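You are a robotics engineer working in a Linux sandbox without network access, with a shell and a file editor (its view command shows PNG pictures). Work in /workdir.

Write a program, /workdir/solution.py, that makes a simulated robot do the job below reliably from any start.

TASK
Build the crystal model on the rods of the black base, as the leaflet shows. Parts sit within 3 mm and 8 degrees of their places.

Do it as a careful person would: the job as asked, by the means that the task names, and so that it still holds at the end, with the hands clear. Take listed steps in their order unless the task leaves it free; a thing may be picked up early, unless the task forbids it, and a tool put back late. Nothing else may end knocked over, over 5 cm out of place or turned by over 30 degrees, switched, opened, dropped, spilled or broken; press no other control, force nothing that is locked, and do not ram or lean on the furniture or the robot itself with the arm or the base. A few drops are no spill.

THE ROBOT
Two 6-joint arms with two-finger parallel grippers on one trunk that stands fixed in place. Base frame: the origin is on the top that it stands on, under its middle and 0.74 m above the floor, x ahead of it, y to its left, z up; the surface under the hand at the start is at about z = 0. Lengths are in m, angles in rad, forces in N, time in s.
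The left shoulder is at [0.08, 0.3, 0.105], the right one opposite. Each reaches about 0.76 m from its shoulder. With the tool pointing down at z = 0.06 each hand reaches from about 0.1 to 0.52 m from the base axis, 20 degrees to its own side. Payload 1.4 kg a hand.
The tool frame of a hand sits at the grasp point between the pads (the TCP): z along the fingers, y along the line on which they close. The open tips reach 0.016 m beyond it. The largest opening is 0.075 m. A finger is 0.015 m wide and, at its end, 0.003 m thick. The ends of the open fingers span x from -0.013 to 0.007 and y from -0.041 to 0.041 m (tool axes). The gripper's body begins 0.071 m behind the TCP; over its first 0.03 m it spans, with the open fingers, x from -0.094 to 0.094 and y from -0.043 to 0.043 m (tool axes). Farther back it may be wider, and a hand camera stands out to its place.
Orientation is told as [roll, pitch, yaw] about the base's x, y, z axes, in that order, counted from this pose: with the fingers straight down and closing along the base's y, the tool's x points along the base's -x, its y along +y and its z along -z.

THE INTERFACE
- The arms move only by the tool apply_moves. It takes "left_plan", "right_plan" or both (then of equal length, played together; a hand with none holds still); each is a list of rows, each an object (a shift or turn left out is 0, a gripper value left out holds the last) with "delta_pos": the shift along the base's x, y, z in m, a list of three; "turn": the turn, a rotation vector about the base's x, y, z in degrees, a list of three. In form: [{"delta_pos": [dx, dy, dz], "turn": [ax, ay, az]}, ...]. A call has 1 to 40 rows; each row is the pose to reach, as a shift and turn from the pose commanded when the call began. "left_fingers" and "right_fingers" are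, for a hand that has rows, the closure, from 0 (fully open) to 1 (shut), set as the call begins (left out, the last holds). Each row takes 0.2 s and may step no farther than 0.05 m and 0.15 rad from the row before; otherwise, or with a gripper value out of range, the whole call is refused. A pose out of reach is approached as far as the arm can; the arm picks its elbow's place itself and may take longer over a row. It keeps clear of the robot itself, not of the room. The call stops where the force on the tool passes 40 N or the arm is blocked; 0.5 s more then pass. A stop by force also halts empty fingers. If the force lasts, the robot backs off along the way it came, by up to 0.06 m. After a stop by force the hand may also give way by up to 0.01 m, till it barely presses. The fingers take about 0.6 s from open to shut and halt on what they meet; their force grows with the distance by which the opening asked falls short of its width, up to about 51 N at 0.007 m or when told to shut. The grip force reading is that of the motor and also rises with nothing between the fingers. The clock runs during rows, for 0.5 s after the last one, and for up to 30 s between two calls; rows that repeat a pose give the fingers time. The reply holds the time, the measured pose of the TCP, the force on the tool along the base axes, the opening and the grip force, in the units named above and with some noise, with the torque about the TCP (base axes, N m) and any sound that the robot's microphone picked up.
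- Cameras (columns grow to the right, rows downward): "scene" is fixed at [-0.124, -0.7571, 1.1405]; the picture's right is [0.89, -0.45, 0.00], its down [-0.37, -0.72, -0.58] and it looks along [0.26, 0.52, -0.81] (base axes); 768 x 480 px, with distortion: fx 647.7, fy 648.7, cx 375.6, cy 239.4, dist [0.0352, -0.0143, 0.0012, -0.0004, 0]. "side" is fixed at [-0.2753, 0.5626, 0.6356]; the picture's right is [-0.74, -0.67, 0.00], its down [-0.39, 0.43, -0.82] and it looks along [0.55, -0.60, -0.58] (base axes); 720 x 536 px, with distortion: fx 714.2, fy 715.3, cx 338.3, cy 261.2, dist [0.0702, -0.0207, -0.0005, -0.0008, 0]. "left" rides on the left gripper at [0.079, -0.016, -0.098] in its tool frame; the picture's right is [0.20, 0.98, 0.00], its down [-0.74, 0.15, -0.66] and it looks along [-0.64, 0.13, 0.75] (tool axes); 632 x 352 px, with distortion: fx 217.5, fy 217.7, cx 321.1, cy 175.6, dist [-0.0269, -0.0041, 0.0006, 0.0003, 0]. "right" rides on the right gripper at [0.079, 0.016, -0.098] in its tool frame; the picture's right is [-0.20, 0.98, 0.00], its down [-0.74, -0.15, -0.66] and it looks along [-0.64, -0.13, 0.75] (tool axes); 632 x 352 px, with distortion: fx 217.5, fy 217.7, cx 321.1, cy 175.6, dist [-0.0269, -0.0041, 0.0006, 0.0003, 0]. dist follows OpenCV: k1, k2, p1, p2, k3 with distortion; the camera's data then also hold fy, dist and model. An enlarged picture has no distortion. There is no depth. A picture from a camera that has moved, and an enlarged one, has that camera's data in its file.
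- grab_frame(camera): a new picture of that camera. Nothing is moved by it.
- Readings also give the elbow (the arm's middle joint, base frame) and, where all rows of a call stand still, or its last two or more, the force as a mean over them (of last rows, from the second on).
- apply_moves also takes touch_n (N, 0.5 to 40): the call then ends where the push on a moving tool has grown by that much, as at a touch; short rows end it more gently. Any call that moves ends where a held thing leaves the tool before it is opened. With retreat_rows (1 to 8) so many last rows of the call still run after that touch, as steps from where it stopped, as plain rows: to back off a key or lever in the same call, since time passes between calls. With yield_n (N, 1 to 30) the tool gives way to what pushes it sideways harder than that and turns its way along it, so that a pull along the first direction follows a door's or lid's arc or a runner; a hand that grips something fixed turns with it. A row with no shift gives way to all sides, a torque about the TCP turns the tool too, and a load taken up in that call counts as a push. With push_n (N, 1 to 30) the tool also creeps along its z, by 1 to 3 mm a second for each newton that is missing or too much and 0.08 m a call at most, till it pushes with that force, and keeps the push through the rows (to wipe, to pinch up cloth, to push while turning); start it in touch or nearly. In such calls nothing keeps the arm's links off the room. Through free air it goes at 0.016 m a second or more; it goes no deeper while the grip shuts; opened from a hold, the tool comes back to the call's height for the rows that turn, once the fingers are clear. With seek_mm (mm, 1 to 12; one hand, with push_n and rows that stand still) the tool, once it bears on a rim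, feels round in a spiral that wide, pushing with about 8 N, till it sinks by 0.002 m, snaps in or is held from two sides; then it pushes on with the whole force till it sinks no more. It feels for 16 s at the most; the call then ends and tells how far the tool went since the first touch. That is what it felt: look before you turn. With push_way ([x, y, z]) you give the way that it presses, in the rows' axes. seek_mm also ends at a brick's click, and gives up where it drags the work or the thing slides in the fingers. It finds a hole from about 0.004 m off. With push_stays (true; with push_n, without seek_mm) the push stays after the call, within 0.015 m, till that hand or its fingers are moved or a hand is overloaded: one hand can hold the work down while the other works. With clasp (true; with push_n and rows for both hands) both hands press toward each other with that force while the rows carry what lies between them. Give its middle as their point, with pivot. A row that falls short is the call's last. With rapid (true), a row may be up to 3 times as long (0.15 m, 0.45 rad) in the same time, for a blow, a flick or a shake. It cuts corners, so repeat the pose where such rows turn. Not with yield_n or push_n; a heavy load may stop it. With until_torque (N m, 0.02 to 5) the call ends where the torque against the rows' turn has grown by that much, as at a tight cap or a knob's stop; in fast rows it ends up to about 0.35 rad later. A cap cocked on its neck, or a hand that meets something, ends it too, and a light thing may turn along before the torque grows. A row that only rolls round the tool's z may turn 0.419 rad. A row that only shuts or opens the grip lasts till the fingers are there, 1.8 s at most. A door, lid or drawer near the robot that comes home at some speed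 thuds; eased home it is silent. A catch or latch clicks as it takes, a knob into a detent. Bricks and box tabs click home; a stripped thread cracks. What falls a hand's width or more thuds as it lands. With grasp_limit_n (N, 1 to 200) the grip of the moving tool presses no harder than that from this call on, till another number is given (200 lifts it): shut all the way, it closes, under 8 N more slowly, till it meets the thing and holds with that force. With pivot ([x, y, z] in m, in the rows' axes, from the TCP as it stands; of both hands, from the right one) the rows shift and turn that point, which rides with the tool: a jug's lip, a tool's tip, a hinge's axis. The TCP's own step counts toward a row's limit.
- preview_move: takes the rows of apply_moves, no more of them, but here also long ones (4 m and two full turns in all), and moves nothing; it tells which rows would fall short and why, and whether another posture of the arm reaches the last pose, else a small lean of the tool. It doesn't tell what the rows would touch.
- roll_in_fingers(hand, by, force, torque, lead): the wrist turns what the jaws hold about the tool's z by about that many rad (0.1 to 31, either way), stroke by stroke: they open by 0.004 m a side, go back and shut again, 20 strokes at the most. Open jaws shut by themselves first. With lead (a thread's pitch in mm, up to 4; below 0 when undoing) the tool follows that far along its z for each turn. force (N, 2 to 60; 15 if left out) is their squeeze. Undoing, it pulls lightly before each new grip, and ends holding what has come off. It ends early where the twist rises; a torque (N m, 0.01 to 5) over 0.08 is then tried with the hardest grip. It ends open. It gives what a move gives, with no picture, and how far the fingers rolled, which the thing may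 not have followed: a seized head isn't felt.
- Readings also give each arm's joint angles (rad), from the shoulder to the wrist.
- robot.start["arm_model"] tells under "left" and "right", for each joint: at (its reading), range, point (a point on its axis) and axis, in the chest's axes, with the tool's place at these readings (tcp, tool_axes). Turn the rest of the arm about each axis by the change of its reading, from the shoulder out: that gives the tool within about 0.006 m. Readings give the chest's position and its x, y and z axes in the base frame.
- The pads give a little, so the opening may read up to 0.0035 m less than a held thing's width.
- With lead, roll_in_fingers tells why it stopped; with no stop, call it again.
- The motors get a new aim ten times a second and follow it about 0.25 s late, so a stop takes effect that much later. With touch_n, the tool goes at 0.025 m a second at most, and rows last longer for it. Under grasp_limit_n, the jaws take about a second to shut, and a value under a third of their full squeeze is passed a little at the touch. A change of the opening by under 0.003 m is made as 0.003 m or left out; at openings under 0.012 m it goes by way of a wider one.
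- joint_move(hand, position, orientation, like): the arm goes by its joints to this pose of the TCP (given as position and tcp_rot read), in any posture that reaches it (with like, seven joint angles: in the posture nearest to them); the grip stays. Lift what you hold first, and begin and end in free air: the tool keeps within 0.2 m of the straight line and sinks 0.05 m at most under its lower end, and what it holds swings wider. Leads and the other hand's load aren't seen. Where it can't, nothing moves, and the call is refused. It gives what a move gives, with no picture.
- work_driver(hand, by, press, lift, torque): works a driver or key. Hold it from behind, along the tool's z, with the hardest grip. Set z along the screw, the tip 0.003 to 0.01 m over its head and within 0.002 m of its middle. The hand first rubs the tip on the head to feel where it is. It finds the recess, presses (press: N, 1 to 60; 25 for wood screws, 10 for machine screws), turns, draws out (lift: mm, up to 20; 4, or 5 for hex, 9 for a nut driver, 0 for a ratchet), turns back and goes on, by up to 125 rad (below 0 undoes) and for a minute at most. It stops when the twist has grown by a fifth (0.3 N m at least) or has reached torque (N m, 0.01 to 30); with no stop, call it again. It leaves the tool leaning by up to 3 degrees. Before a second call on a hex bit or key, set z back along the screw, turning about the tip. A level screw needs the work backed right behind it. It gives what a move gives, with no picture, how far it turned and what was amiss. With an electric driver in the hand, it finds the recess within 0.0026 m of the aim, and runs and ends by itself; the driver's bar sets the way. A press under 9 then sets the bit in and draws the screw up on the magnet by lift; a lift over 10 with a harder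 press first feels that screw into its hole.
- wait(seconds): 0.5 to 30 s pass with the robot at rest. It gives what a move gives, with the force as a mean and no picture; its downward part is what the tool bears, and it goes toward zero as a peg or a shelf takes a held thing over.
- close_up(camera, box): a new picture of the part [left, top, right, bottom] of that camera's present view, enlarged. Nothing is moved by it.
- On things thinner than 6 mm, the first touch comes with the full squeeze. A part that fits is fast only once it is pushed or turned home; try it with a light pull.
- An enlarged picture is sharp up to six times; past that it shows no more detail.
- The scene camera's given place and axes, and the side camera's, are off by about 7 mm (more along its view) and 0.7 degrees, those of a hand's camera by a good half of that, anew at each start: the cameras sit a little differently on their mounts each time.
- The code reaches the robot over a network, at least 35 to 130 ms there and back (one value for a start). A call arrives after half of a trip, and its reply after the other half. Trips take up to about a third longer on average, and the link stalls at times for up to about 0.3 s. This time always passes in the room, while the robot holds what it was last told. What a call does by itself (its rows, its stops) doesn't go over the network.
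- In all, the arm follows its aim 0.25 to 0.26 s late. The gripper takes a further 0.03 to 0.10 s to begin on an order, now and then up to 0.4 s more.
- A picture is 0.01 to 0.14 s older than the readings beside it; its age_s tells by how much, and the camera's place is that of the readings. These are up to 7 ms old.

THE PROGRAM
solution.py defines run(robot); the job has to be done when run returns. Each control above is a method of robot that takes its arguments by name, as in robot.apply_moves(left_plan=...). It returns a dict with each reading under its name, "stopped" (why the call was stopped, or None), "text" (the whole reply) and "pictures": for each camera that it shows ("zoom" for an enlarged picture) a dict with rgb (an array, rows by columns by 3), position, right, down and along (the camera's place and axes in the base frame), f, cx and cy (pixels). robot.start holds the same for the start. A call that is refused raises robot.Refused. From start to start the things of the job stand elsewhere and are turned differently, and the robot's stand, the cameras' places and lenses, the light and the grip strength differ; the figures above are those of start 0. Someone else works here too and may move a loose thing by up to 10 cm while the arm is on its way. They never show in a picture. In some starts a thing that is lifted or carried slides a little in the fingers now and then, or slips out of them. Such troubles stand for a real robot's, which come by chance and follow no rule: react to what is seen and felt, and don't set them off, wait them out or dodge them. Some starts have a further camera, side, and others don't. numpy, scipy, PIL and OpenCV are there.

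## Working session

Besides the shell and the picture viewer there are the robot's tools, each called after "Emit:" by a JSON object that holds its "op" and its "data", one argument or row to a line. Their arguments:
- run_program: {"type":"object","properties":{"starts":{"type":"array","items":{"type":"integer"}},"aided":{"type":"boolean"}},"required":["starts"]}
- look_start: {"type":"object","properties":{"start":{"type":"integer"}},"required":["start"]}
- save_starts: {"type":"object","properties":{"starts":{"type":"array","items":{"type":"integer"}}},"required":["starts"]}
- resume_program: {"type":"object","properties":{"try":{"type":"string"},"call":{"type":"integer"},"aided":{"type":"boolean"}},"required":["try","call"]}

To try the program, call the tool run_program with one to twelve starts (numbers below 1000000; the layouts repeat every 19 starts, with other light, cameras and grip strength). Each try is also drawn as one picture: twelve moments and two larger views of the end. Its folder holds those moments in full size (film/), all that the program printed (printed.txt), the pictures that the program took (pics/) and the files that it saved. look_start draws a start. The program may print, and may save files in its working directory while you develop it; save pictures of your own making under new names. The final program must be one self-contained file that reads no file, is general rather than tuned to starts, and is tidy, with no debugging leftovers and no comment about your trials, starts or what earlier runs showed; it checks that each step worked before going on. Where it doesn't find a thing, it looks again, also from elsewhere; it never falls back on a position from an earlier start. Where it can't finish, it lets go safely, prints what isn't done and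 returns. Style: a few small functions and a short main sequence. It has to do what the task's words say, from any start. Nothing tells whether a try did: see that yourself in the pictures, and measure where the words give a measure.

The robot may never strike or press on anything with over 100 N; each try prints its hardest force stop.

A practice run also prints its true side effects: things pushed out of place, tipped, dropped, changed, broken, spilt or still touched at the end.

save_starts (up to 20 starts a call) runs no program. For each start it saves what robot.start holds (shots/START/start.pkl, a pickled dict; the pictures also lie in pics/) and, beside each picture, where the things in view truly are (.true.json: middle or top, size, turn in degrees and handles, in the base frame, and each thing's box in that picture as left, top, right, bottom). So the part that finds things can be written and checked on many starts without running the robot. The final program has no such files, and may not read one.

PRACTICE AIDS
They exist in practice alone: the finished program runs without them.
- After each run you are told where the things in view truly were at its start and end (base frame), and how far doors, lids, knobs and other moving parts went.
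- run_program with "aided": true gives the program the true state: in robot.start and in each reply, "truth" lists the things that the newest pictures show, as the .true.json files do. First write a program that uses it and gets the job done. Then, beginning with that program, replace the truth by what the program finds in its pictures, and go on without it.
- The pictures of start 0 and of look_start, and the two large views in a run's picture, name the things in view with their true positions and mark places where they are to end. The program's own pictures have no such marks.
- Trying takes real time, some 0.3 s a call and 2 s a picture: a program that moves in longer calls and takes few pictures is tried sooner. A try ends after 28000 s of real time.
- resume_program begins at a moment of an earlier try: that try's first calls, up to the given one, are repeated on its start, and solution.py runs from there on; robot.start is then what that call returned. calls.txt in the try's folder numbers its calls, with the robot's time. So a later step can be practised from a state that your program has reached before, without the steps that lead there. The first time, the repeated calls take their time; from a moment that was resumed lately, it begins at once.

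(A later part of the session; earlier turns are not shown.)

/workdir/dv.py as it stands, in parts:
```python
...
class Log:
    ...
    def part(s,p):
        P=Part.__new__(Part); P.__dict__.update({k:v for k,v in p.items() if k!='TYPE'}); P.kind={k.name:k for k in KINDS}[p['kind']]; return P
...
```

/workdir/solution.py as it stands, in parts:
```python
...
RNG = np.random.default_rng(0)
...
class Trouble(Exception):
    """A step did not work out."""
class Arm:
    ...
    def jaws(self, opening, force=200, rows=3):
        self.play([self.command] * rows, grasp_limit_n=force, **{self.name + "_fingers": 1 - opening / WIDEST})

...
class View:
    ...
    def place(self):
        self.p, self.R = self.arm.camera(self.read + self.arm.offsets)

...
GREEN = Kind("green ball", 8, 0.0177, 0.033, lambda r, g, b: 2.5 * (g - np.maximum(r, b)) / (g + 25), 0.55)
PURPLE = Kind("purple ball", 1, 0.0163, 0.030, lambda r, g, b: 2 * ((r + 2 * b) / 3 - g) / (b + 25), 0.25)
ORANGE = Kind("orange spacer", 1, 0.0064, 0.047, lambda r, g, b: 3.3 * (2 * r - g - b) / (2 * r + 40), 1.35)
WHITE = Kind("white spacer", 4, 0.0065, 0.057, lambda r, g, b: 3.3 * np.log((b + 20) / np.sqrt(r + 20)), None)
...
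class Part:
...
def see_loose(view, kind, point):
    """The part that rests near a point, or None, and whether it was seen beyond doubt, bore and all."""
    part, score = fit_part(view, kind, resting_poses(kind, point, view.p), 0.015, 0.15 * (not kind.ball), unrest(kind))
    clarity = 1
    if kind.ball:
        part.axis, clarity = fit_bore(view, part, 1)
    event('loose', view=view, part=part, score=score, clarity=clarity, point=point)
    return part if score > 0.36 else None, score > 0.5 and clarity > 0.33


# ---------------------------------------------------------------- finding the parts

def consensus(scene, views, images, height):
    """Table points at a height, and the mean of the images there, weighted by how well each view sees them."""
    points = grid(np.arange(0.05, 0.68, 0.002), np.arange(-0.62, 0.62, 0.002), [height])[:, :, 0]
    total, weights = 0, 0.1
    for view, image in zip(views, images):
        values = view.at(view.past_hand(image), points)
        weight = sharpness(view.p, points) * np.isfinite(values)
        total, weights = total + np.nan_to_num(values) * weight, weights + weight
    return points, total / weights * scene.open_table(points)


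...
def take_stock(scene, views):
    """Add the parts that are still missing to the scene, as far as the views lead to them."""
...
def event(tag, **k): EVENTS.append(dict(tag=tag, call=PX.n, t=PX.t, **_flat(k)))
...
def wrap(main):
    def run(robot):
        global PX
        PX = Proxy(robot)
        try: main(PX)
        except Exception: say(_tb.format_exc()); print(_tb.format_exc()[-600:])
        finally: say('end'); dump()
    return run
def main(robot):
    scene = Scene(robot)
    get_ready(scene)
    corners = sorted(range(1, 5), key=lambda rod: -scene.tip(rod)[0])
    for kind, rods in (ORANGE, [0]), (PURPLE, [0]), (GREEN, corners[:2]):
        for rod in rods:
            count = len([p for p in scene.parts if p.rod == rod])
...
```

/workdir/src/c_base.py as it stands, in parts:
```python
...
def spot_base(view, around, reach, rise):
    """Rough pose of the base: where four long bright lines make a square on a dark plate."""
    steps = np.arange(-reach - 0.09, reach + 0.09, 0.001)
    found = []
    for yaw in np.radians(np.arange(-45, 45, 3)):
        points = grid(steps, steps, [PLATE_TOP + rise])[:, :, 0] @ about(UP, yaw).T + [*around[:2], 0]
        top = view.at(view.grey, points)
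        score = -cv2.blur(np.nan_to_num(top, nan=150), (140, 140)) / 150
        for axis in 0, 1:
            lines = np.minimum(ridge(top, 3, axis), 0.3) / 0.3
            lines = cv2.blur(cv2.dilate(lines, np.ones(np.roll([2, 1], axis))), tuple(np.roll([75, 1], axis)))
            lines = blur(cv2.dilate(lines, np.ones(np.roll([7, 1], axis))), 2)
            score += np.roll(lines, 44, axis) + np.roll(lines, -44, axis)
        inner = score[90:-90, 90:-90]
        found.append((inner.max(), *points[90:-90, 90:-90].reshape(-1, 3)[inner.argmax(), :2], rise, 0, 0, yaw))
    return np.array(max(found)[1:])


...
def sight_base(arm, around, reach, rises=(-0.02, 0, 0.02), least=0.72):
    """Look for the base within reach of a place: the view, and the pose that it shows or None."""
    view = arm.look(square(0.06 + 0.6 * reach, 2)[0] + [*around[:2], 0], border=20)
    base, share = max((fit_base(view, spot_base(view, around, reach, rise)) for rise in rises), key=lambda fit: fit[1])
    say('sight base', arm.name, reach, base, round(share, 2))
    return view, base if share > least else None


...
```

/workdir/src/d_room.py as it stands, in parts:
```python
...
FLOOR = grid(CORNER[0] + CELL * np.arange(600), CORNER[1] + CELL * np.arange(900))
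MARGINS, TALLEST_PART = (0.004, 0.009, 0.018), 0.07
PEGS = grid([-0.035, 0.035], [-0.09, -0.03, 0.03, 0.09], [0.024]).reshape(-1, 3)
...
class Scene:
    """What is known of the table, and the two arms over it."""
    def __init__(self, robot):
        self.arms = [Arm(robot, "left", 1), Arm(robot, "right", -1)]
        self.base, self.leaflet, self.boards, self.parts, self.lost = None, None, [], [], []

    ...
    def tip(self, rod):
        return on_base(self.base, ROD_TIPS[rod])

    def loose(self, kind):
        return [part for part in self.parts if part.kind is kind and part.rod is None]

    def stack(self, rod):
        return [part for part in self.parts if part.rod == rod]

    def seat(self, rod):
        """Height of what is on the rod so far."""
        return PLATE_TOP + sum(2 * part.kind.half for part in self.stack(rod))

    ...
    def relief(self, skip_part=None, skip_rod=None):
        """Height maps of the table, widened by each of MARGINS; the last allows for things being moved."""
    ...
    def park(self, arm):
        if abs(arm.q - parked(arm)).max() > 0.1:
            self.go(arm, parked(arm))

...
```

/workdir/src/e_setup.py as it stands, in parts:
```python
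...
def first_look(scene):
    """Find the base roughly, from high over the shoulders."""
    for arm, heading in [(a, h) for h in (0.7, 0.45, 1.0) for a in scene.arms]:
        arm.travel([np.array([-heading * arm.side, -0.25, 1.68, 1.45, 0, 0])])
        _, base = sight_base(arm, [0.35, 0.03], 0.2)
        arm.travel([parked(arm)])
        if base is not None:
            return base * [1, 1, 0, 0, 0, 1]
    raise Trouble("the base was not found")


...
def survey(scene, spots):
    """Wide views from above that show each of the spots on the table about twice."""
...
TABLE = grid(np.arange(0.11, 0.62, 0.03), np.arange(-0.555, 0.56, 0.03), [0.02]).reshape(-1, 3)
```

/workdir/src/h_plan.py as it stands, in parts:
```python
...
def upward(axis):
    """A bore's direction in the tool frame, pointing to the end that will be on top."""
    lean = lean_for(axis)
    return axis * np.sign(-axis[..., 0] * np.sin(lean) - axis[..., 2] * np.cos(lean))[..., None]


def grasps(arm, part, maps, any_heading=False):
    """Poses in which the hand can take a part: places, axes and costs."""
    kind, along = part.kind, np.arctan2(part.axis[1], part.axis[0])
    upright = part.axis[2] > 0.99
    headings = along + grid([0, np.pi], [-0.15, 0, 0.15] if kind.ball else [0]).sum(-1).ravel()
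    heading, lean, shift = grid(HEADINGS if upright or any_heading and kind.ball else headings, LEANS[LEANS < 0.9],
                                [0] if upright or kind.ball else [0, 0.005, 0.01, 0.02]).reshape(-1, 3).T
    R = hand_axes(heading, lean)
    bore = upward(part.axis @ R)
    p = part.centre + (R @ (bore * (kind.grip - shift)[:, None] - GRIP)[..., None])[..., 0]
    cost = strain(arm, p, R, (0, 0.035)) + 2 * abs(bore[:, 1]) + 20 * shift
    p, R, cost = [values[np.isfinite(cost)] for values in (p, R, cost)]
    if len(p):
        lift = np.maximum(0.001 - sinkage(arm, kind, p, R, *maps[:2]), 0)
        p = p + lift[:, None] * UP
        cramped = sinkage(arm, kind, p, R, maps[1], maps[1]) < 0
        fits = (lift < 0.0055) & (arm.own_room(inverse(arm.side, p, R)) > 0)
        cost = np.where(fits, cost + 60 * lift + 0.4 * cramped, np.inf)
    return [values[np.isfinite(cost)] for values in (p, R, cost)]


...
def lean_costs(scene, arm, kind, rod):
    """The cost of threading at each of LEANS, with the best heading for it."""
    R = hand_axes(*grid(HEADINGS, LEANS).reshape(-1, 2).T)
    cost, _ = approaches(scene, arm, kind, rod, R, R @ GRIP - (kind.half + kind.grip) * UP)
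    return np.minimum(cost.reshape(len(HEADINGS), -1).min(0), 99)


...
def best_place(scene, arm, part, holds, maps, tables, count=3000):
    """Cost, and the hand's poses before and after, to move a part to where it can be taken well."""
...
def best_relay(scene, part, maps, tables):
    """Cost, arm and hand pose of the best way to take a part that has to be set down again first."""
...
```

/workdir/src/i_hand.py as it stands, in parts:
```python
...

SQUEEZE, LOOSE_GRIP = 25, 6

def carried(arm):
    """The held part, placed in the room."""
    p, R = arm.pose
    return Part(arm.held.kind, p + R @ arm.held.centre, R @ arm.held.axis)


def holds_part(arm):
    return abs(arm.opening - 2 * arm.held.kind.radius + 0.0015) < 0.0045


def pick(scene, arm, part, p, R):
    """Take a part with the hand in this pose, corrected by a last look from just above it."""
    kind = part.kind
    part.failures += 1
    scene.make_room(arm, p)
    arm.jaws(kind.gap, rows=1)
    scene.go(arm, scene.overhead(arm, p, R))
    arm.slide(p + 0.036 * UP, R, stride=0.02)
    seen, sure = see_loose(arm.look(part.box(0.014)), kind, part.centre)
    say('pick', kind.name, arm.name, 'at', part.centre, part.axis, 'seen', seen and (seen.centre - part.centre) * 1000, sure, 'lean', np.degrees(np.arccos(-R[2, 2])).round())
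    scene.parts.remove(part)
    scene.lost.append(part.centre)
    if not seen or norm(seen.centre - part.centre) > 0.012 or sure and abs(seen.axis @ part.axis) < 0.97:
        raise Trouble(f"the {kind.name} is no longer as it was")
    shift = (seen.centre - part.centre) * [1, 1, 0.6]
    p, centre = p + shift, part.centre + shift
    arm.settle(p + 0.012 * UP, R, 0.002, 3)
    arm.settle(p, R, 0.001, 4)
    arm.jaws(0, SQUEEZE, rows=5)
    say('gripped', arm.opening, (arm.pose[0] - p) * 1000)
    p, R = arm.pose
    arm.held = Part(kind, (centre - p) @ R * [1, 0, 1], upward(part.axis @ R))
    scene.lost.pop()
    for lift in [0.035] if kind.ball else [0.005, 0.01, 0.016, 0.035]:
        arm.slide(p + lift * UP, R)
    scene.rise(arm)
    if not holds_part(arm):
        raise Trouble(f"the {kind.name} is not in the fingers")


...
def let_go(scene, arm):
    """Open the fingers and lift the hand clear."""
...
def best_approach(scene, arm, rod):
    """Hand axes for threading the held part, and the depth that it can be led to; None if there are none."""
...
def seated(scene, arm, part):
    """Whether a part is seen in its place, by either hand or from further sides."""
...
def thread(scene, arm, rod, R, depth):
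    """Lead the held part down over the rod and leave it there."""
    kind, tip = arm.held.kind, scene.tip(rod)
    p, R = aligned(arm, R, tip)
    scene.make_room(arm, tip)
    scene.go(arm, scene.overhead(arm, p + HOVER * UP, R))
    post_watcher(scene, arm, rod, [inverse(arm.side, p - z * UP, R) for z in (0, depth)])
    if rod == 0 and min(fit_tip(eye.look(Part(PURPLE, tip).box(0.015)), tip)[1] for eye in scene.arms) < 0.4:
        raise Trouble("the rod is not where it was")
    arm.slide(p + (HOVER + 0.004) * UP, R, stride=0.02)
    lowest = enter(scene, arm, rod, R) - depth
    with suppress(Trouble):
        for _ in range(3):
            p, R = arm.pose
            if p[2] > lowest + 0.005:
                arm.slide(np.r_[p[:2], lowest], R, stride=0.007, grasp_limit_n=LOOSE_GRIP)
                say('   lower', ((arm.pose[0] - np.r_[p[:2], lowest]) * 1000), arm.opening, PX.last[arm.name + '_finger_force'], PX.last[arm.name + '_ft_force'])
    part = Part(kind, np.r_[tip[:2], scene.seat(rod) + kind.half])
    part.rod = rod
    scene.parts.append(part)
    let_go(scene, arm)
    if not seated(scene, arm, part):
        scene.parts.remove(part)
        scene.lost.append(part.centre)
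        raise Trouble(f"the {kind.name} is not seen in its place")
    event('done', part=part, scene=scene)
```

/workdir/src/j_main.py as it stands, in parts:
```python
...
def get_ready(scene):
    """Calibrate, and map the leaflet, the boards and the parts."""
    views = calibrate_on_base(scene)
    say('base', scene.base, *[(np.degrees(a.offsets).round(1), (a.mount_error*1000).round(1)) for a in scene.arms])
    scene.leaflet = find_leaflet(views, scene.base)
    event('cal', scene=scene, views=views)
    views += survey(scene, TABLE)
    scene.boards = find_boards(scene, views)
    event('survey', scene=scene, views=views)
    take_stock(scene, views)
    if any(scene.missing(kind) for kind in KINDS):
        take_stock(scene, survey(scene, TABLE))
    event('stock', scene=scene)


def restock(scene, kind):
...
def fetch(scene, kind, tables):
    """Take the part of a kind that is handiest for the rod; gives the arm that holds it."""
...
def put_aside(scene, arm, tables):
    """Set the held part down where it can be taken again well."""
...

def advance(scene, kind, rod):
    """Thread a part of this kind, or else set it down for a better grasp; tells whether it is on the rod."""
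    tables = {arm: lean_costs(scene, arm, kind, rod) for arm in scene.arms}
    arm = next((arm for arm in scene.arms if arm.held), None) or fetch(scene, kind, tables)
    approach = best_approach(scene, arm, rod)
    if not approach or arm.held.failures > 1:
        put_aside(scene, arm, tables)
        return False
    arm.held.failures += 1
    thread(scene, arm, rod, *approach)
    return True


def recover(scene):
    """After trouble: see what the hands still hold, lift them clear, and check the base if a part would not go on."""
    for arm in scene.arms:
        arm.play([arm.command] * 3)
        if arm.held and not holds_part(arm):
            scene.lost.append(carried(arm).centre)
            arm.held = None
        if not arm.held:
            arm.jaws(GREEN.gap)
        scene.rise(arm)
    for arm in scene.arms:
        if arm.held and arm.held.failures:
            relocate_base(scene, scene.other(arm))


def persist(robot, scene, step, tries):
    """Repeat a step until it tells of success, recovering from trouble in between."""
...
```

```bash
cd /workdir && cat > ed.py <<'E'
def sub(f,a,b,n=1):
    s=open('/workdir/src/'+f).read(); assert s.count(a)>=1,(f,a); open('/workdir/src/'+f,'w').write(s.replace(a,b) if n==0 else s.replace(a,b,n))
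def cut(f,a,b,new):
    s=open('/workdir/src/'+f).read(); i=s.index(a); j=s.index(b,i) if b else len(s); open('/workdir/src/'+f,'w').write(s[:i]+new+s[j:])
E
python3 - <<'E'
from ed import *
cut('i_hand.py','def holds_part','def pick','')
sub('i_hand.py','''    p, R = arm.pose
    arm.held = Part(kind, (centre - p) @ R * [1, 0, 1], upward(part.axis @ R))
    scene.lost.pop()
''','''    p, R = arm.pose
    arm.held = Part(kind, (centre - p) @ R * [1, 0, 1], upward(part.axis @ R))
    if abs(arm.opening - 2 * kind.radius + 0.0015) > 0.0045:
        let_go(scene, arm)
        raise Trouble(f"the fingers did not shut on the {kind.name}")
    scene.lost.pop()
''')
sub('i_hand.py','''    if not holds_part(arm):
        raise Trouble(f"the {kind.name} is not in the fingers")''','''    if arm.opening < EMPTY:
        raise Trouble(f"the {kind.name} slipped out")''')
sub('i_hand.py','SQUEEZE, LOOSE_GRIP = 25, 6','SQUEEZE, LOOSE_GRIP, EMPTY = 25, 6, 0.006')
cut('i_hand.py','    if not seated(scene, arm, part):',None,'''    return part


def confirm(scene, arm, part):
    """Check that a threaded part is in its place; if it is not seen there, look whether it fell on the table."""
    if not seated(scene, arm, part):
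        scene.parts.remove(part)
        count = len(scene.loose(part.kind))
        take_stock(scene, survey(scene, TABLE))
        if len(scene.loose(part.kind)) > count:
            raise Trouble(f"the {part.kind.name} fell off")
        print(f"The {part.kind.name} went on rod {part.rod} but was not seen in its place.")
        scene.parts.append(part)
    event('done', part=part, scene=scene)
''')
cut('j_main.py','def advance','def recover','''def advance(scene, kind, rod, level):
    """Thread a part, or else set it down for a better grasp; tells whether this level of the rod is filled."""
    if len(scene.stack(rod)) < level:
        tables = {arm: lean_costs(scene, arm, kind, rod) for arm in scene.arms}
        arm = next((arm for arm in scene.arms if arm.held), None) or fetch(scene, kind, tables)
        approach = best_approach(scene, arm, rod)
        if approach and arm.held.failures < 2:
            arm.held.failures += 1
            confirm(scene, arm, thread(scene, arm, rod, *approach))
        else:
            put_aside(scene, arm, tables)
    return len(scene.stack(rod)) == level


def withdraw(scene):
    """Set down what is still held and take both hands away."""
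    for arm in scene.arms:
        if arm.held:
            put_aside(scene, arm, {})
    for arm in scene.arms:
        scene.park(arm)
    return True


''')
sub('j_main.py','''        if arm.held and not holds_part(arm):''','''        if arm.held and arm.opening < EMPTY:''')
sub('j_main.py','''        if not arm.held:
            arm.jaws(GREEN.gap)
''','')
sub('j_main.py','''    event('stock', scene=scene)
''','''    event('stock', scene=scene)
    return True
''')
s=open('src/j_main.py').read()+'''

def run(robot):
    scene = Scene(robot)
    ready = persist(robot, scene, partial(get_ready, scene), 4)
    corners = sorted(range(1, 5), key=lambda rod: -scene.tip(rod)[0])
    todo = [(ORANGE, 0, 1), (PURPLE, 0, 2)]
    todo += [(kind, rod, level) for level, kind in enumerate([GREEN, WHITE, GREEN], 1) for rod in corners]
    while ready and todo and persist(robot, scene, partial(advance, scene, *todo[0]), 12):
        todo.pop(0)
    persist(robot, scene, partial(withdraw, scene), 3)
    print("Not done: " + ", ".join(f"{kind.name} on rod {rod}" for kind, rod, _ in todo) if todo else "The model is built.")
'''
open('src/j_main.py','w').write(s)
sub('c_base.py','for yaw in np.radians(np.arange(-45, 45, 3)):','for yaw in around[5] + np.radians(np.arange(-45, 45, 3)):')
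sub('e_setup.py','sight_base(arm, [0.35, 0.03], 0.2)','sight_base(arm, AHEAD, 0.2)')
sub('d_room.py','self.base, self.leaflet, self.boards, self.parts, self.lost = None, None, [], [], []','''self.base, self.leaflet = AHEAD, AHEAD[:3] + 0.2 * X
        self.boards, self.parts, self.lost = [], [], []''')
sub('d_room.py','MARGINS, TALLEST_PART','AHEAD = np.array([0.35, 0.03, 0, 0, 0, 0])\nMARGINS, TALLEST_PART')
sub('h_plan.py','+ 2 * abs(bore[:, 1]) + 20 * shift','+ 2 * abs(bore[:, 1]) + 20 * shift + RNG.uniform(0, 0.05, len(p))')
E
echo 'run = wrap(run)' > x4.py && ./build.sh x4.py && python3 -m pyflakes solution.py 2>/dev/null | head; cat t9.py
```

```text
from dv import *
import dv
dv.say=print
def true_scene(n):
    L=Log('009_start19'); S=L.scene
    for a in S.arms: a.offsets=np.zeros(6); a.read=parked(a)
    T={}
    for f in glob.glob(f'/workdir/shots/{n}/pics/*.true.json'):
        for t in json.load(open(f))['things']: T[(t['name'],tuple(t['centre']))]=t
    T=list(T.values()); b=[t for t in T if t['name']=='model base'][0]
    S.base=np.array([*b['centre'][:2],0,0,0,np.radians((b['yaw']+45)%90-45)]); S.parts=[]; S.boards=[]
    K={k.name:k for k in KINDS}
    for t in T:
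        if t['name'] in K:
            tl=np.radians(t['tilt']); y=RNG.uniform(0,6.28) if K[t['name']].ball else np.radians(t['yaw']+90)
            a=np.array([np.sin(tl)*np.cos(y),np.sin(tl)*np.sin(y),np.cos(tl)]); S.parts.append(Part(K[t['name']],np.array(t['centre']),a*(1 if a[2]>=0 else -1)))
    W=[p for p in S.parts if p.kind is WHITE]
    for side in (1,-1):
        w=sorted([p.centre for p in W if (p.centre[1]-S.base[1])*side>0],key=lambda c:c[1]*side); d=unit((w[1]-w[0])*side); yaw=np.arctan2(d[1],d[0])-np.pi/2
        c=w[0]+side*d*(0.09 if side>0 else 0.03)-0.035*np.array([np.cos(yaw),np.sin(yaw),0]); S.boards.append(np.array([*c[:2],yaw]))
    xs=[p.centre[0] for p in S.parts if abs(p.centre[1]-S.base[1])<0.22]
    S.leaflet=np.array([max(S.base[0]+0.095,max(xs)+0.025),S.base[1],0])
    return S
if __name__=='__main__':
  for n in map(int,sys.argv[1:]):
    S=true_scene(n); out=[]; t0=time.time()
    far=sorted(range(1,5),key=lambda r:-S.tip(r)[0])
    for kind,rods in (ORANGE,[0]),(PURPLE,[0]),(GREEN,far),(WHITE,far),(GREEN,far):
        for rod in rods:
            for att in range(4):
                tabs={a:lean_costs(S,a,kind,rod) for a in S.arms}
                opts=[(best_grasp(p,S.relief(skip_part=p),tabs),p) for p in S.parts if p.kind is kind and p.rod is None]
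                (c,arm,p,R),P=min(opts,key=lambda o:o[0][0])
                if arm: out.append(f'{kind.name[0]}{arm.name[0].upper()}{c:.1f}/{np.degrees(lean_for(P.axis@R)):.0f}'); break
                t1=time.time(); c,arm,g,h=best_relay(S,P,S.relief(skip_part=P),tabs)
                if not arm: out.append(f'[{kind.name[0]} STUCK {P.centre[:2].round(2)}]'); break
                t=np.degrees(np.arccos(P.axis[2])); P.centre=h[0]+h[1]@g[1].T@(P.centre-g[0]); P.axis=h[1]@g[1].T@P.axis; P.axis*=np.sign(P.axis[2]+1e-9)
                out.append(f'[relay {c:.1f} t{t:.0f}>{np.degrees(np.arccos(min(1,P.axis[2]))):.0f} {P.centre.round(3)} {time.time()-t1:.0f}s]')
            P.centre=np.r_[S.tip(rod)[:2],seat(S,rod)+kind.half]; P.axis=UP; P.rod=rod
    print(n,' '.join(out).replace('np.int64',''),f'{time.time()-t0:.0f}s')
```

```bash
cd /workdir && python3 - <<'E'
s=open('t9.py').read()
s=s.replace("seat(S,rod)","S.seat(rod)")
s=s.replace("c,arm,g,h=best_relay(S,P,S.relief(skip_part=P),tabs)","c,arm,*g=best_relay(S,P,S.relief(skip_part=P),tabs)")
s=s.replace("                t=np.degrees(np.arccos(P.axis[2]));","                _,_,h=best_place(S,arm,P,[np.array([v]) for v in (*g,0.0)],S.relief(skip_part=P),tabs)\n                t=np.degrees(np.arccos(P.axis[2]));")
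open('t9.py','w').write(s)
E
(python3 t9.py 0 1 2 3 > /tmp/a.txt 2>&1 & python3 t9.py 7 14 5 6 > /tmp/b.txt 2>&1; wait); cat /tmp/a.txt /tmp/b.txt
```

```text
0 oL0.2/25 pR0.0/20 gR0.3/35 gL0.3/35 gR0.3/35 gR0.3/45 wR0.0/25 wL0.0/25 wR0.0/25 wR0.0/25 gR0.0/20 gL0.0/25 gL0.0/25 gR0.5/48 10s
1 oL2.8/80 pR0.1/22 gL0.3/50 gR0.3/45 gL0.4/35 gL0.4/35 wL0.1/35 wR0.0/35 wR0.0/35 wL0.0/30 gL0.0/35 gR0.0/30 gR0.3/34 gL1.1/68 9s
2 oL0.1/20 pL0.1/20 gL0.3/35 gR0.3/45 gL0.3/35 gL0.3/35 wL0.0/25 wR0.0/30 wR0.0/30 wL0.0/25 gL0.0/25 gR0.0/25 gR0.0/30 gL0.8/54 10s
3 oL0.2/25 pR0.4/35 gR0.3/45 gL0.3/50 gL0.4/35 gL0.4/50 wR0.1/45 wL0.0/30 wL0.0/25 wL0.1/35 gR0.1/40 gL0.0/25 gL0.0/20 gL0.1/25 10s
7 oR0.0/25 [relay 1.1 t83>18 [ 0.23  -0.465  0.015] 1s] pR0.0/23 gR0.4/35 gL0.4/45 gR0.3/35 gR0.3/35 wR0.0/25 wL0.0/25 wR0.0/25 wR0.0/25 gR0.0/25 gL0.0/20 gR0.0/25 [relay 0.0 t0>0 [0.47  0.405 0.016] 3s] gL0.0/25 16s
14 oL0.1/20 pL0.1/25 gR0.3/35 gL0.3/35 gL0.3/35 gL0.4/35 wR0.0/35 wL0.0/25 wL0.0/25 wR0.0/35 gR0.0/30 gL0.0/25 gL0.0/20 gL0.7/30 10s
5 oL0.1/25 pR0.1/25 gL0.3/35 gR0.3/35 gL0.4/35 gL0.3/35 wL0.0/30 wR0.0/30 wR0.0/30 wL0.0/30 gL0.0/30 gR0.0/30 gR0.0/30 [relay 2.0 t83>36 [0.26  0.405 0.016] 1s] gL0.0/26 12s
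6 oL0.1/25 pR0.2/35 gR0.4/40 gL0.3/35 gL0.3/45 gL0.3/50 wR0.1/45 wL0.0/25 wL0.0/25 wL0.0/25 gR0.1/40 gL0.0/25 gL0.0/25 [relay 0.2 t69>1 [ 0.2   -0.045  0.016] 3s] gL0.0/21 14s
```

Emit:
{"op": "run_program", "data": {
  "starts": [22,38,39,42,43,45,52,30],
  "aided": true
}}

```text
start 22: the program ran to its end; ended at 926 s after 670 calls; force stops 0; side effects: cell edge is still touched; picture: runs/011_start22/film.png
truly, at the start (base frame, m): model base middle [0.414, 0.116, 0.067], turned -88.0 degrees; green ball middle [0.414, 0.301, 0.029], turned -17.0 degrees; green ball middle [0.342, 0.549, 0.017], turned -64.0 degrees; white spacer middle [0.46, 0.327, 0.04], turned -89.0 degrees; green ball middle [0.317, 0.363, 0.017], turned -5.0 degrees; green ball middle [0.525, 0.418, 0.017], turned -95.0 degrees; white spacer middle [0.459, 0.387, 0.04], turned -89.0 degrees; green ball middle [0.285, -0.206, 0.017], turned -176.0 degrees; green ball middle [0.286, 0.125, 0.017], turned 73.0 degrees; white spacer middle [0.487, -0.135, 0.04], turned -85.0 degrees; green ball middle [0.345, -0.272, 0.017], turned 168.0 degrees; green ball middle [0.412, -0.103, 0.029], turned -138.0 degrees; white spacer middle [0.481, -0.075, 0.04], turned -85.0 degrees; orange spacer middle [0.284, 0.458, 0.023], turned 0.0 degrees; purple ball middle [0.575, -0.169, 0.015], turned 23.0 degrees; peg board middle [0.449, -0.109, 0.012], turned -85.0 degrees
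truly, at the end (base frame, m): model base middle [0.408, 0.124, 0.067], turned -94.0 degrees; green ball middle [0.36, 0.083, 0.029], turned -44.0 degrees; green ball middle [0.456, 0.165, 0.029], turned -127.0 degrees; white spacer middle [0.402, 0.069, 0.018], turned 175.0 degrees; green ball middle [0.317, 0.363, 0.017], turned -5.0 degrees; green ball middle [0.525, 0.418, 0.017], turned -95.0 degrees; white spacer middle [0.296, 0.488, 0.221], turned -100.0 degrees; green ball middle [0.449, 0.076, 0.029], turned -81.0 degrees; green ball middle [0.286, 0.125, 0.017], turned 73.0 degrees; white spacer middle [0.487, -0.135, 0.04], turned -85.0 degrees; green ball middle [0.345, -0.272, 0.017], turned 168.0 degrees; green ball middle [0.367, 0.172, 0.029], turned -108.0 degrees; white spacer middle [0.481, -0.075, 0.04], turned -85.0 degrees; orange spacer middle [0.409, 0.124, 0.035], turned -143.0 degrees; purple ball middle [0.409, 0.124, 0.074], turned 64.0 degrees; peg board middle [0.449, -0.108, 0.012], turned -85.0 degrees
Trying again: the purple ball is no longer as it was
Trying again: no free way for the left arm
Trying again: no free way for the left arm
The white spacer went on rod 3 but was not seen in its place.
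Trying again: the rod or the white spacer is not in sight
Trying again: the rod or the white spacer is not in sight
Trying again: there is no place for the white spacer
Trying again: there is no place for the white spacer
Trying again: there is no place for the white spacer
Trying again: there is no place for the white spacer
Trying again: there is no place for the white spacer
Trying again: there is no place for the white spacer
Trying again: there is no place for the white spacer
Trying again: there is no place for the white spacer
Trying again: there is no place for the white spacer
Trying again: there is no place for the white spacer
Trying again: there is no place for the white spacer
Trying again: there is no place for the white spacer
Trying again: there is no place for the white spacer
Not done: white spacer on rod 4, white spacer on rod 1, white spacer on rod 2, green ball on rod 3, green ball on rod 4, green ball on rod 1, green ball on rod 2

start 38: the program ran to its end; ended at 1610 s after 1087 calls; force stops 0; side effects: none; picture: runs/011_start38/film.png
truly, at the start (base frame, m): model base middle [0.305, -0.042, 0.067], turned -86.0 degrees; green ball middle [0.402, 0.246, 0.017], turned -105.0 degrees; green ball middle [0.2, 0.155, 0.029], turned -145.0 degrees; white spacer middle [0.297, 0.098, 0.04], turned -88.0 degrees; green ball middle [0.171, -0.004, 0.017], turned 170.0 degrees; green ball middle [0.261, 0.383, 0.017], turned -167.0 degrees; white spacer middle [0.295, 0.158, 0.04], turned -88.0 degrees; green ball middle [0.244, -0.237, 0.029], turned 56.0 degrees; green ball middle [0.175, -0.095, 0.017], turned 71.0 degrees; white spacer middle [0.298, -0.343, 0.04], turned -100.0 degrees; green ball middle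 [0.37, -0.247, 0.017], turned 132.0 degrees; green ball middle [0.167, -0.31, 0.017], turned -74.0 degrees; white spacer middle [0.309, -0.284, 0.04], turned -100.0 degrees; orange spacer middle [0.403, 0.322, 0.023], turned -121.0 degrees; purple ball middle [0.206, -0.44, 0.015], turned 60.0 degrees; peg board middle [0.269, -0.307, 0.012], turned -100.0 degrees
truly, at the end (base frame, m): model base middle [0.372, -0.203, 0.067], turned -27.0 degrees; green ball middle [0.353, -0.142, 0.029], turned -61.0 degrees; green ball middle [0.392, -0.263, 0.029], turned 162.0 degrees; white spacer middle [0.451, -0.222, 0.017], turned 78.0 degrees; green ball middle [0.171, -0.004, 0.017], turned 170.0 degrees; green ball middle [0.261, 0.383, 0.017], turned -167.0 degrees; white spacer middle [0.408, -0.279, 0.018], turned -39.0 degrees; green ball middle [0.312, -0.222, 0.029], turned 76.0 degrees; green ball middle [0.433, -0.183, 0.029], turned 90.0 degrees; white spacer middle [0.277, -0.284, 0.018], turned 131.0 degrees; green ball middle [0.428, -0.297, 0.017], turned 171.0 degrees; green ball middle [0.167, -0.31, 0.017], turned -74.0 degrees; white spacer middle [0.197, -0.081, 0.006], turned -113.0 degrees; orange spacer middle [0.373, -0.202, 0.035], turned -102.0 degrees; peg board middle [0.265, -0.372, 0.012], turned -113.0 degrees; peg board middle [0.258, 0.186, 0.012], turned -89.0 degrees
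Trying again: no free way for the right arm
Trying again: the white spacer is no longer as it was
Trying again: the rod or the white spacer is not in sight
Trying again: row 4 steps farther than a row can; nothing moved
The white spacer went on rod 3 but was not seen in its place.
The white spacer went on rod 4 but was not seen in its place.
Trying again: the rod or the white spacer is not in sight
Trying again: the white spacer fell off
Trying again: the rod or the white spacer is not in sight
The white spacer went on rod 1 but was not seen in its place.
Trying again: the white spacer is no longer as it was
Trying again: no white spacer can be taken
Trying again: no white spacer can be taken
Trying again: no white spacer can be taken
Trying again: no white spacer can be taken
Trying again: no white spacer can be taken
Trying again: no white spacer can be taken
Trying again: no white spacer can be taken
Trying again: no white spacer can be taken
Trying again: no white spacer can be taken
Trying again: no white spacer can be taken
Trying again: no white spacer can be taken
Not done: white spacer on rod 2, green ball on rod 3, green ball on rod 4, green ball on rod 1, green ball on rod 2

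start 39: the program ran to its end; ended at 422 s after 281 calls; force stops 0; side effects: none; picture: runs/011_start39/film.png
truly, at the start (base frame, m): model base middle [0.441, 0.005, 0.067], turned -100.0 degrees; green ball middle [0.366, 0.382, 0.029], turned 8.0 degrees; green ball middle [0.455, 0.359, 0.017], turned 37.0 degrees; white spacer middle [0.363, 0.2, 0.04], turned -100.0 degrees; green ball middle [0.284, 0.091, 0.017], turned 104.0 degrees; green ball middle [0.505, 0.212, 0.017], turned 107.0 degrees; white spacer middle [0.373, 0.259, 0.04], turned -100.0 degrees; green ball middle [0.312, -0.088, 0.017], turned 28.0 degrees; green ball middle [0.279, -0.208, 0.017], turned 97.0 degrees; white spacer middle [0.48, -0.255, 0.04], turned -93.0 degrees; green ball middle [0.364, -0.363, 0.017], turned 43.0 degrees; green ball middle [0.449, -0.424, 0.017], turned -177.0 degrees; white spacer middle [0.483, -0.195, 0.04], turned -93.0 degrees; orange spacer middle [0.252, 0.286, 0.006], turned -88.0 degrees; purple ball middle [0.396, -0.199, 0.027], turned 18.0 degrees; peg board middle [0.344, 0.295, 0.012], turned -100.0 degrees
truly, at the end (base frame, m): model base middle [0.441, 0.005, 0.067], turned -100.0 degrees; green ball middle [0.366, 0.382, 0.029], turned 8.0 degrees; green ball middle [0.455, 0.359, 0.017], turned 37.0 degrees; white spacer middle [0.363, 0.2, 0.04], turned -100.0 degrees; green ball middle [0.284, 0.091, 0.017], turned 104.0 degrees; green ball middle [0.505, 0.212, 0.017], turned 107.0 degrees; white spacer middle [0.373, 0.259, 0.04], turned -100.0 degrees; green ball middle [0.312, -0.088, 0.017], turned 28.0 degrees; green ball middle [0.279, -0.208, 0.017], turned 97.0 degrees; white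 spacer middle [0.48, -0.255, 0.04], turned -93.0 degrees; green ball middle [0.364, -0.363, 0.017], turned 43.0 degrees; green ball middle [0.449, -0.424, 0.017], turned -177.0 degrees; white spacer middle [0.483, -0.195, 0.04], turned -93.0 degrees; orange spacer middle [0.32, 0.134, 0.006], turned 80.0 degrees; purple ball middle [0.396, -0.199, 0.027], turned 18.0 degrees; peg board middle [0.344, 0.295, 0.012], turned -100.0 degrees
Trying again: no orange spacer can be taken
Trying again: no orange spacer can be taken
Trying again: no orange spacer can be taken
Trying again: no orange spacer can be taken
Trying again: no orange spacer can be taken
Trying again: no orange spacer can be taken
Trying again: no orange spacer can be taken
Trying again: no orange spacer can be taken
Not done: orange spacer on rod 0, purple ball on rod 0, green ball on rod 4, green ball on rod 3, green ball on rod 2, green ball on rod 1, white spacer on rod 4, white spacer on rod 3, white spacer on rod 2, white spacer on rod 1, green ball on rod 4, green ball on rod 3, green ball on rod 2, green ball on rod 1

start 42: the program ran to its end; ended at 1504 s after 1012 calls; force stops 0; side effects: none; picture: runs/011_start42/film.png
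truly, at the start (base frame, m): model base middle [0.353, 0.126, 0.067], turned -90.0 degrees; green ball middle [0.324, 0.519, 0.017], turned -168.0 degrees; green ball middle [0.426, 0.447, 0.029], turned 91.0 degrees; white spacer middle [0.441, 0.272, 0.04], turned -82.0 degrees; green ball middle [0.443, 0.385, 0.029], turned 39.0 degrees; green ball middle [0.262, 0.24, 0.017], turned 65.0 degrees; white spacer middle [0.433, 0.331, 0.04], turned -82.0 degrees; green ball middle [0.313, -0.289, 0.017], turned -170.0 degrees; green ball middle [0.232, 0.031, 0.017], turned -170.0 degrees; white spacer middle [0.39, -0.15, 0.04], turned -90.0 degrees; green ball middle [0.251, -0.141, 0.017], turned -89.0 degrees; green ball middle [0.441, 0.014, 0.017], turned -91.0 degrees; white spacer middle [0.39, -0.09, 0.04], turned -90.0 degrees; orange spacer middle [0.228, 0.463, 0.023], turned 28.0 degrees; purple ball middle [0.394, -0.27, 0.016], turned 64.0 degrees; peg board middle [0.355, -0.12, 0.012], turned -90.0 degrees
truly, at the end (base frame, m): model base middle [0.353, 0.126, 0.067], turned -90.0 degrees; green ball middle [0.324, 0.519, 0.017], turned -168.0 degrees; green ball middle [0.308, 0.08, 0.029], turned 80.0 degrees; white spacer middle [0.191, 0.274, 0.006], turned -74.0 degrees; green ball middle [0.307, 0.17, 0.029], turned 66.0 degrees; green ball middle [0.397, 0.171, 0.029], turned 16.0 degrees; white spacer middle [0.351, 0.089, 0.018], turned -131.0 degrees; green ball middle [0.313, -0.289, 0.017], turned -170.0 degrees; green ball middle [0.398, 0.081, 0.029], turned 179.0 degrees; white spacer middle [0.368, 0.12, 0.018], turned -38.0 degrees; green ball middle [0.251, -0.141, 0.017], turned -89.0 degrees; green ball middle [0.441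, 0.014, 0.017], turned -91.0 degrees; white spacer middle [0.398, 0.081, 0.074], turned -78.0 degrees; orange spacer middle [0.352, 0.126, 0.035], turned -110.0 degrees; purple ball middle [0.352, 0.126, 0.074], turned -125.0 degrees; peg board middle [0.393, 0.356, 0.012], turned -82.0 degrees
Trying again: the green ball is no longer as it was
Trying again: no free way for the left arm
Trying again: the rod or the white spacer is not in sight
Trying again: the white spacer fell off
Trying again: row 7 steps farther than a row can; nothing moved
Trying again: row 10 steps farther than a row can; nothing moved
Trying again: the white spacer fell off
Trying again: the white spacer is no longer as it was
Trying again: the white spacer is no longer as it was
Trying again: no white spacer can be taken
Trying again: no white spacer can be taken
Trying again: no white spacer can be taken
Trying again: no white spacer can be taken
Trying again: no white spacer can be taken
Trying again: no white spacer can be taken
Trying again: no white spacer can be taken
Trying again: no white spacer can be taken
Trying again: no white spacer can be taken
Trying again: no white spacer can be taken
Trying again: no white spacer can be taken
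Trying again: no white spacer can be taken
Not done: white spacer on rod 4, white spacer on rod 1, white spacer on rod 2, green ball on rod 3, green ball on rod 4, green ball on rod 1, green ball on rod 2

start 43: the program ran to its end; ended at 1322 s after 908 calls; force stops 0; side effects: none; picture: runs/011_start43/film.png
truly, at the start (base frame, m): model base middle [0.4, 0.022, 0.067], turned -94.0 degrees; green ball middle [0.504, 0.231, 0.017], turned 107.0 degrees; green ball middle [0.396, 0.455, 0.017], turned 110.0 degrees; white spacer middle [0.417, 0.185, 0.04], turned -91.0 degrees; green ball middle [0.356, 0.125, 0.017], turned 4.0 degrees; green ball middle [0.272, 0.326, 0.017], turned -144.0 degrees; white spacer middle [0.419, 0.245, 0.04], turned -91.0 degrees; green ball middle [0.279, -0.277, 0.017], turned 23.0 degrees; green ball middle [0.507, -0.257, 0.017], turned 174.0 degrees; white spacer middle [0.401, -0.234, 0.04], turned -93.0 degrees; green ball middle [0.282, -0.032, 0.017], turned 100.0 degrees; green ball middle [0.276, -0.345, 0.017], turned -40.0 degrees; white spacer middle [0.404, -0.174, 0.04], turned -93.0 degrees; orange spacer middle [0.484, 0.131, 0.023], turned 38.0 degrees; purple ball middle [0.411, -0.368, 0.015], turned 56.0 degrees; peg board middle [0.384, 0.276, 0.012], turned -91.0 degrees
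truly, at the end (base frame, m): model base middle [0.413, -0.082, 0.067], turned -35.0 degrees; green ball middle [0.425, -0.144, 0.029], turned 136.0 degrees; green ball middle [0.396, 0.455, 0.017], turned 110.0 degrees; white spacer middle [0.37, -0.059, 0.018], turned 116.0 degrees; green ball middle [0.355, 0.137, 0.017], turned 9.0 degrees; green ball middle [0.351, -0.093, 0.029], turned -70.0 degrees; white spacer middle [0.199, 0.223, 0.028], turned -73.0 degrees; green ball middle [0.279, -0.277, 0.017], turned 23.0 degrees; green ball middle [0.476, -0.07, 0.029], turned -137.0 degrees; white spacer middle [0.514, -0.021, 0.006], turned 10.0 degrees; green ball middle [0.402, -0.019, 0.029], turned 130.0 degrees; green ball middle [0.276, -0.345, 0.017], turned -40.0 degrees; white spacer middle [0.382, -0.145, 0.018], turned 36.0 degrees; orange spacer middle [0.413, -0.082, 0.035], turned 146.0 degrees; purple ball middle [0.413, -0.082, 0.074], turned 136.0 degrees; peg board middle [0.376, -0.298, 0.012], turned -102.0 degrees
Trying again: no free way for the left arm
The white spacer went on rod 4 but was not seen in its place.
The white spacer went on rod 3 but was not seen in its place.
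Trying again: the white spacer fell off
Trying again: the rod or the white spacer is not in sight
Trying again: the rod or the white spacer is not in sight
Trying again: no white spacer can be taken
Trying again: no white spacer can be taken
Trying again: no white spacer can be taken
Trying again: no white spacer can be taken
Trying again: no white spacer can be taken
Trying again: no white spacer can be taken
Trying again: no white spacer can be taken
Trying again: no white spacer can be taken
Not done: white spacer on rod 2, white spacer on rod 1, green ball on rod 4, green ball on rod 3, green ball on rod 2, green ball on rod 1

start 45: the program ran to its end; ended at 1111 s after 788 calls; force stops 0; side effects: cell edge is still touched; picture: runs/011_start45/film.png
truly, at the start (base frame, m): model base middle [0.256, -0.033, 0.067], turned -86.0 degrees; green ball middle [0.19, 0.161, 0.017], turned -144.0 degrees; green ball middle [0.294, 0.325, 0.029], turned 65.0 degrees; white spacer middle [0.317, 0.157, 0.04], turned -84.0 degrees; green ball middle [0.158, 0.337, 0.017], turned 77.0 degrees; green ball middle [0.126, -0.04, 0.017], turned -61.0 degrees; white spacer middle [0.31, 0.217, 0.04], turned -84.0 degrees; green ball middle [0.164, -0.171, 0.017], turned 77.0 degrees; green ball middle [0.365, -0.278, 0.017], turned -102.0 degrees; white spacer middle [0.29, -0.3, 0.04], turned -90.0 degrees; green ball middle [0.34, -0.171, 0.017], turned 28.0 degrees; green ball middle [0.144, -0.402, 0.017], turned 13.0 degrees; white spacer middle [0.29, -0.24, 0.04], turned -90.0 degrees; orange spacer middle [0.367, -0.001, 0.023], turned -26.0 degrees; purple ball middle [0.321, -0.466, 0.016], turned -167.0 degrees; peg board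 middle [0.272, 0.242, 0.012], turned -84.0 degrees
truly, at the end (base frame, m): model base middle [0.326, -0.27, 0.067], turned -115.0 degrees; green ball middle [0.303, -0.21, 0.029], turned 180.0 degrees; green ball middle [0.385, -0.248, 0.029], turned -45.0 degrees; white spacer middle [0.317, 0.157, 0.04], turned -84.0 degrees; green ball middle [0.158, 0.337, 0.017], turned 77.0 degrees; green ball middle [0.348, -0.33, 0.029], turned -170.0 degrees; white spacer middle [0.31, 0.217, 0.04], turned -84.0 degrees; green ball middle [0.183, -0.126, 0.017], turned -121.0 degrees; green ball middle [0.266, -0.292, 0.029], turned -39.0 degrees; white spacer middle [0.284, -0.491, 0.224], turned 162.0 degrees; green ball middle [0.307, -0.366, 0.017], turned 12.0 degrees; green ball middle [0.112, -0.408, 0.017], turned -146.0 degrees; white spacer middle [0.236, -0.412, 0.04], turned -113.0 degrees; orange spacer middle [0.326, -0.269, 0.035], turned -101.0 degrees; purple ball middle [0.326, -0.27, 0.074], turned -117.0 degrees; peg board middle [0.192, -0.427, 0.012], turned -112.0 degrees
Trying again: no free way for the right arm
Trying again: the green ball fell off
Trying again: the green ball would not go on the rod
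Trying again: no free way for the right arm
Trying again: the rod or the white spacer is not in sight
Trying again: the rod or the white spacer is not in sight
Trying again: there is no place for the white spacer
Trying again: there is no place for the white spacer
Trying again: there is no place for the white spacer
Trying again: there is no place for the white spacer
Trying again: there is no place for the white spacer
Trying again: there is no place for the white spacer
Trying again: there is no place for the white spacer
Trying again: there is no place for the white spacer
Trying again: there is no place for the white spacer
Trying again: there is no place for the white spacer
Trying again: there is no place for the white spacer
Trying again: there is no place for the white spacer
Trying again: there is no place for the white spacer
Not done: white spacer on rod 3, white spacer on rod 4, white spacer on rod 1, white spacer on rod 2, green ball on rod 3, green ball on rod 4, green ball on rod 1, green ball on rod 2

start 52: the program ran to its end; ended at 1404 s after 1012 calls; force stops 0; side effects: none; picture: runs/011_start52/film.png
truly, at the start (base frame, m): model base middle [0.303, 0.138, 0.067], turned 8.0 degrees; green ball middle [0.238, 0.412, 0.017], turned 54.0 degrees; green ball middle [0.245, 0.284, 0.017], turned 104.0 degrees; white spacer middle [0.405, 0.274, 0.04], turned -88.0 degrees; green ball middle [0.412, 0.504, 0.017], turned -115.0 degrees; green ball middle [0.242, 0.011, 0.017], turned 12.0 degrees; white spacer middle [0.403, 0.334, 0.04], turned -88.0 degrees; green ball middle [0.285, -0.285, 0.017], turned 151.0 degrees; green ball middle [0.441, 0.172, 0.017], turned -18.0 degrees; white spacer middle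 [0.39, -0.15, 0.04], turned -90.0 degrees; green ball middle [0.343, -0.213, 0.029], turned 102.0 degrees; green ball middle [0.435, 0.088, 0.017], turned 134.0 degrees; white spacer middle [0.39, -0.09, 0.04], turned -90.0 degrees; orange spacer middle [0.461, 0.436, 0.023], turned 148.0 degrees; purple ball middle [0.371, 0.023, 0.015], turned -103.0 degrees; peg board middle [0.367, 0.363, 0.012], turned -88.0 degrees
truly, at the end (base frame, m): model base middle [0.303, 0.138, 0.067], turned 8.0 degrees; green ball middle [0.265, 0.087, 0.029], turned -97.0 degrees; green ball middle [0.245, 0.284, 0.017], turned 104.0 degrees; white spacer middle [0.232, 0.027, 0.006], turned -94.0 degrees; green ball middle [0.252, 0.177, 0.029], turned 160.0 degrees; green ball middle [0.355, 0.1, 0.029], turned -17.0 degrees; white spacer middle [0.325, 0.462, 0.006], turned -75.0 degrees; green ball middle [0.296, -0.284, 0.017], turned 118.0 degrees; green ball middle [0.441, 0.172, 0.017], turned -18.0 degrees; white spacer middle [0.362, 0.017, 0.006], turned -107.0 degrees; green ball middle [0.376, -0.28, 0.029], turned 114.0 degrees; green ball middle [0.342, 0.189, 0.029], turned 175.0 degrees; white spacer middle [0.351, -0.357, 0.006], turned -64.0 degrees; orange spacer middle [0.303, 0.138, 0.035], turned 157.0 degrees; purple ball middle [0.303, 0.139, 0.074], turned -32.0 degrees; peg board middle [0.474, 0.481, 0.012], turned -111.0 degrees
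Trying again: no free way for the right arm
Trying again: the green ball would not go on the rod
Trying again: the fingers did not shut on the green ball
Trying again: the green ball is no longer as it was
Trying again: the white spacer fell off
Trying again: the rod or the white spacer is not in sight
Trying again: the rod or the white spacer is not in sight
Trying again: the white spacer is no longer as it was
Trying again: row 2 steps farther than a row can; nothing moved
Trying again: the white spacer is no longer as it was
Trying again: row 5 steps farther than a row can; nothing moved
Trying again: the left arm stopped: stopped in row 4 (left hand): the held thing left the tool; the commanded pose is now the measured one
Trying again: no white spacer can be taken
Trying again: no white spacer can be taken
Not done: white spacer on rod 3, white spacer on rod 4, white spacer on rod 1, white spacer on rod 2, green ball on rod 3, green ball on rod 4, green ball on rod 1, green ball on rod 2

start 30: the program ran to its end; ended at 569 s after 360 calls; force stops 0; side effects: none; picture: runs/011_start30/film.png
truly, at the start (base frame, m): model base middle [0.412, -0.032, 0.067], turned -85.0 degrees; green ball middle [0.385, 0.312, 0.029], turned -22.0 degrees; green ball middle [0.184, 0.13, 0.017], turned 47.0 degrees; white spacer middle [0.4, 0.106, 0.04], turned -92.0 degrees; green ball middle [0.355, 0.125, 0.029], turned -48.0 degrees; green ball middle [0.326, 0.383, 0.017], turned 174.0 degrees; white spacer middle [0.402, 0.166, 0.04], turned -92.0 degrees; green ball middle [0.367, -0.235, 0.029], turned 159.0 degrees; green ball middle [0.288, -0.241, 0.017], turned -139.0 degrees; white spacer middle [0.398, -0.318, 0.04], turned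 -98.0 degrees; green ball middle [0.287, -0.031, 0.017], turned -33.0 degrees; green ball middle [0.535, -0.304, 0.017], turned 114.0 degrees; white spacer middle [0.406, -0.259, 0.04], turned -98.0 degrees; orange spacer middle [0.508, 0.142, 0.023], turned 13.0 degrees; purple ball middle [0.439, -0.178, 0.027], turned -56.0 degrees; peg board middle [0.367, -0.284, 0.012], turned -98.0 degrees
truly, at the end (base frame, m): model base middle [0.357, -0.122, 0.067], turned -89.0 degrees; green ball middle [0.385, 0.312, 0.029], turned -22.0 degrees; green ball middle [0.184, 0.13, 0.017], turned 47.0 degrees; white spacer middle [0.4, 0.106, 0.04], turned -92.0 degrees; green ball middle [0.355, 0.125, 0.029], turned -48.0 degrees; green ball middle [0.326, 0.383, 0.017], turned 174.0 degrees; white spacer middle [0.402, 0.166, 0.04], turned -92.0 degrees; green ball middle [0.35, -0.286, 0.029], turned 161.0 degrees; green ball middle [0.278, -0.242, 0.017], turned -143.0 degrees; white spacer middle [0.383, -0.369, 0.04], turned -96.0 degrees; green ball middle [0.258, -0.032, 0.017], turned -49.0 degrees; green ball middle [0.535, -0.304, 0.017], turned 114.0 degrees; white spacer middle [0.389, -0.309, 0.04], turned -96.0 degrees; orange spacer middle [0.361, -0.107, 0.018], turned -57.0 degrees; purple ball middle [0.419, -0.228, 0.027], turned -53.0 degrees; peg board middle [0.351, -0.336, 0.012], turned -96.0 degrees
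Trying again: the views of the base do not agree
Trying again: the rod or the orange spacer is not in sight
Trying again: the orange spacer fell off
Trying again: no orange spacer can be taken
Trying again: no orange spacer can be taken
Trying again: no orange spacer can be taken
Trying again: no orange spacer can be taken
Trying again: no orange spacer can be taken
Trying again: no orange spacer can be taken
Trying again: no orange spacer can be taken
Trying again: no orange spacer can be taken
Trying again: no orange spacer can be taken
Trying again: no orange spacer can be taken
Not done: orange spacer on rod 0, purple ball on rod 0, green ball on rod 3, green ball on rod 4, green ball on rod 1, green ball on rod 2, white spacer on rod 3, white spacer on rod 4, white spacer on rod 1, white spacer on rod 2, green ball on rod 3, green ball on rod 4, green ball on rod 1, green ball on rod 2
```

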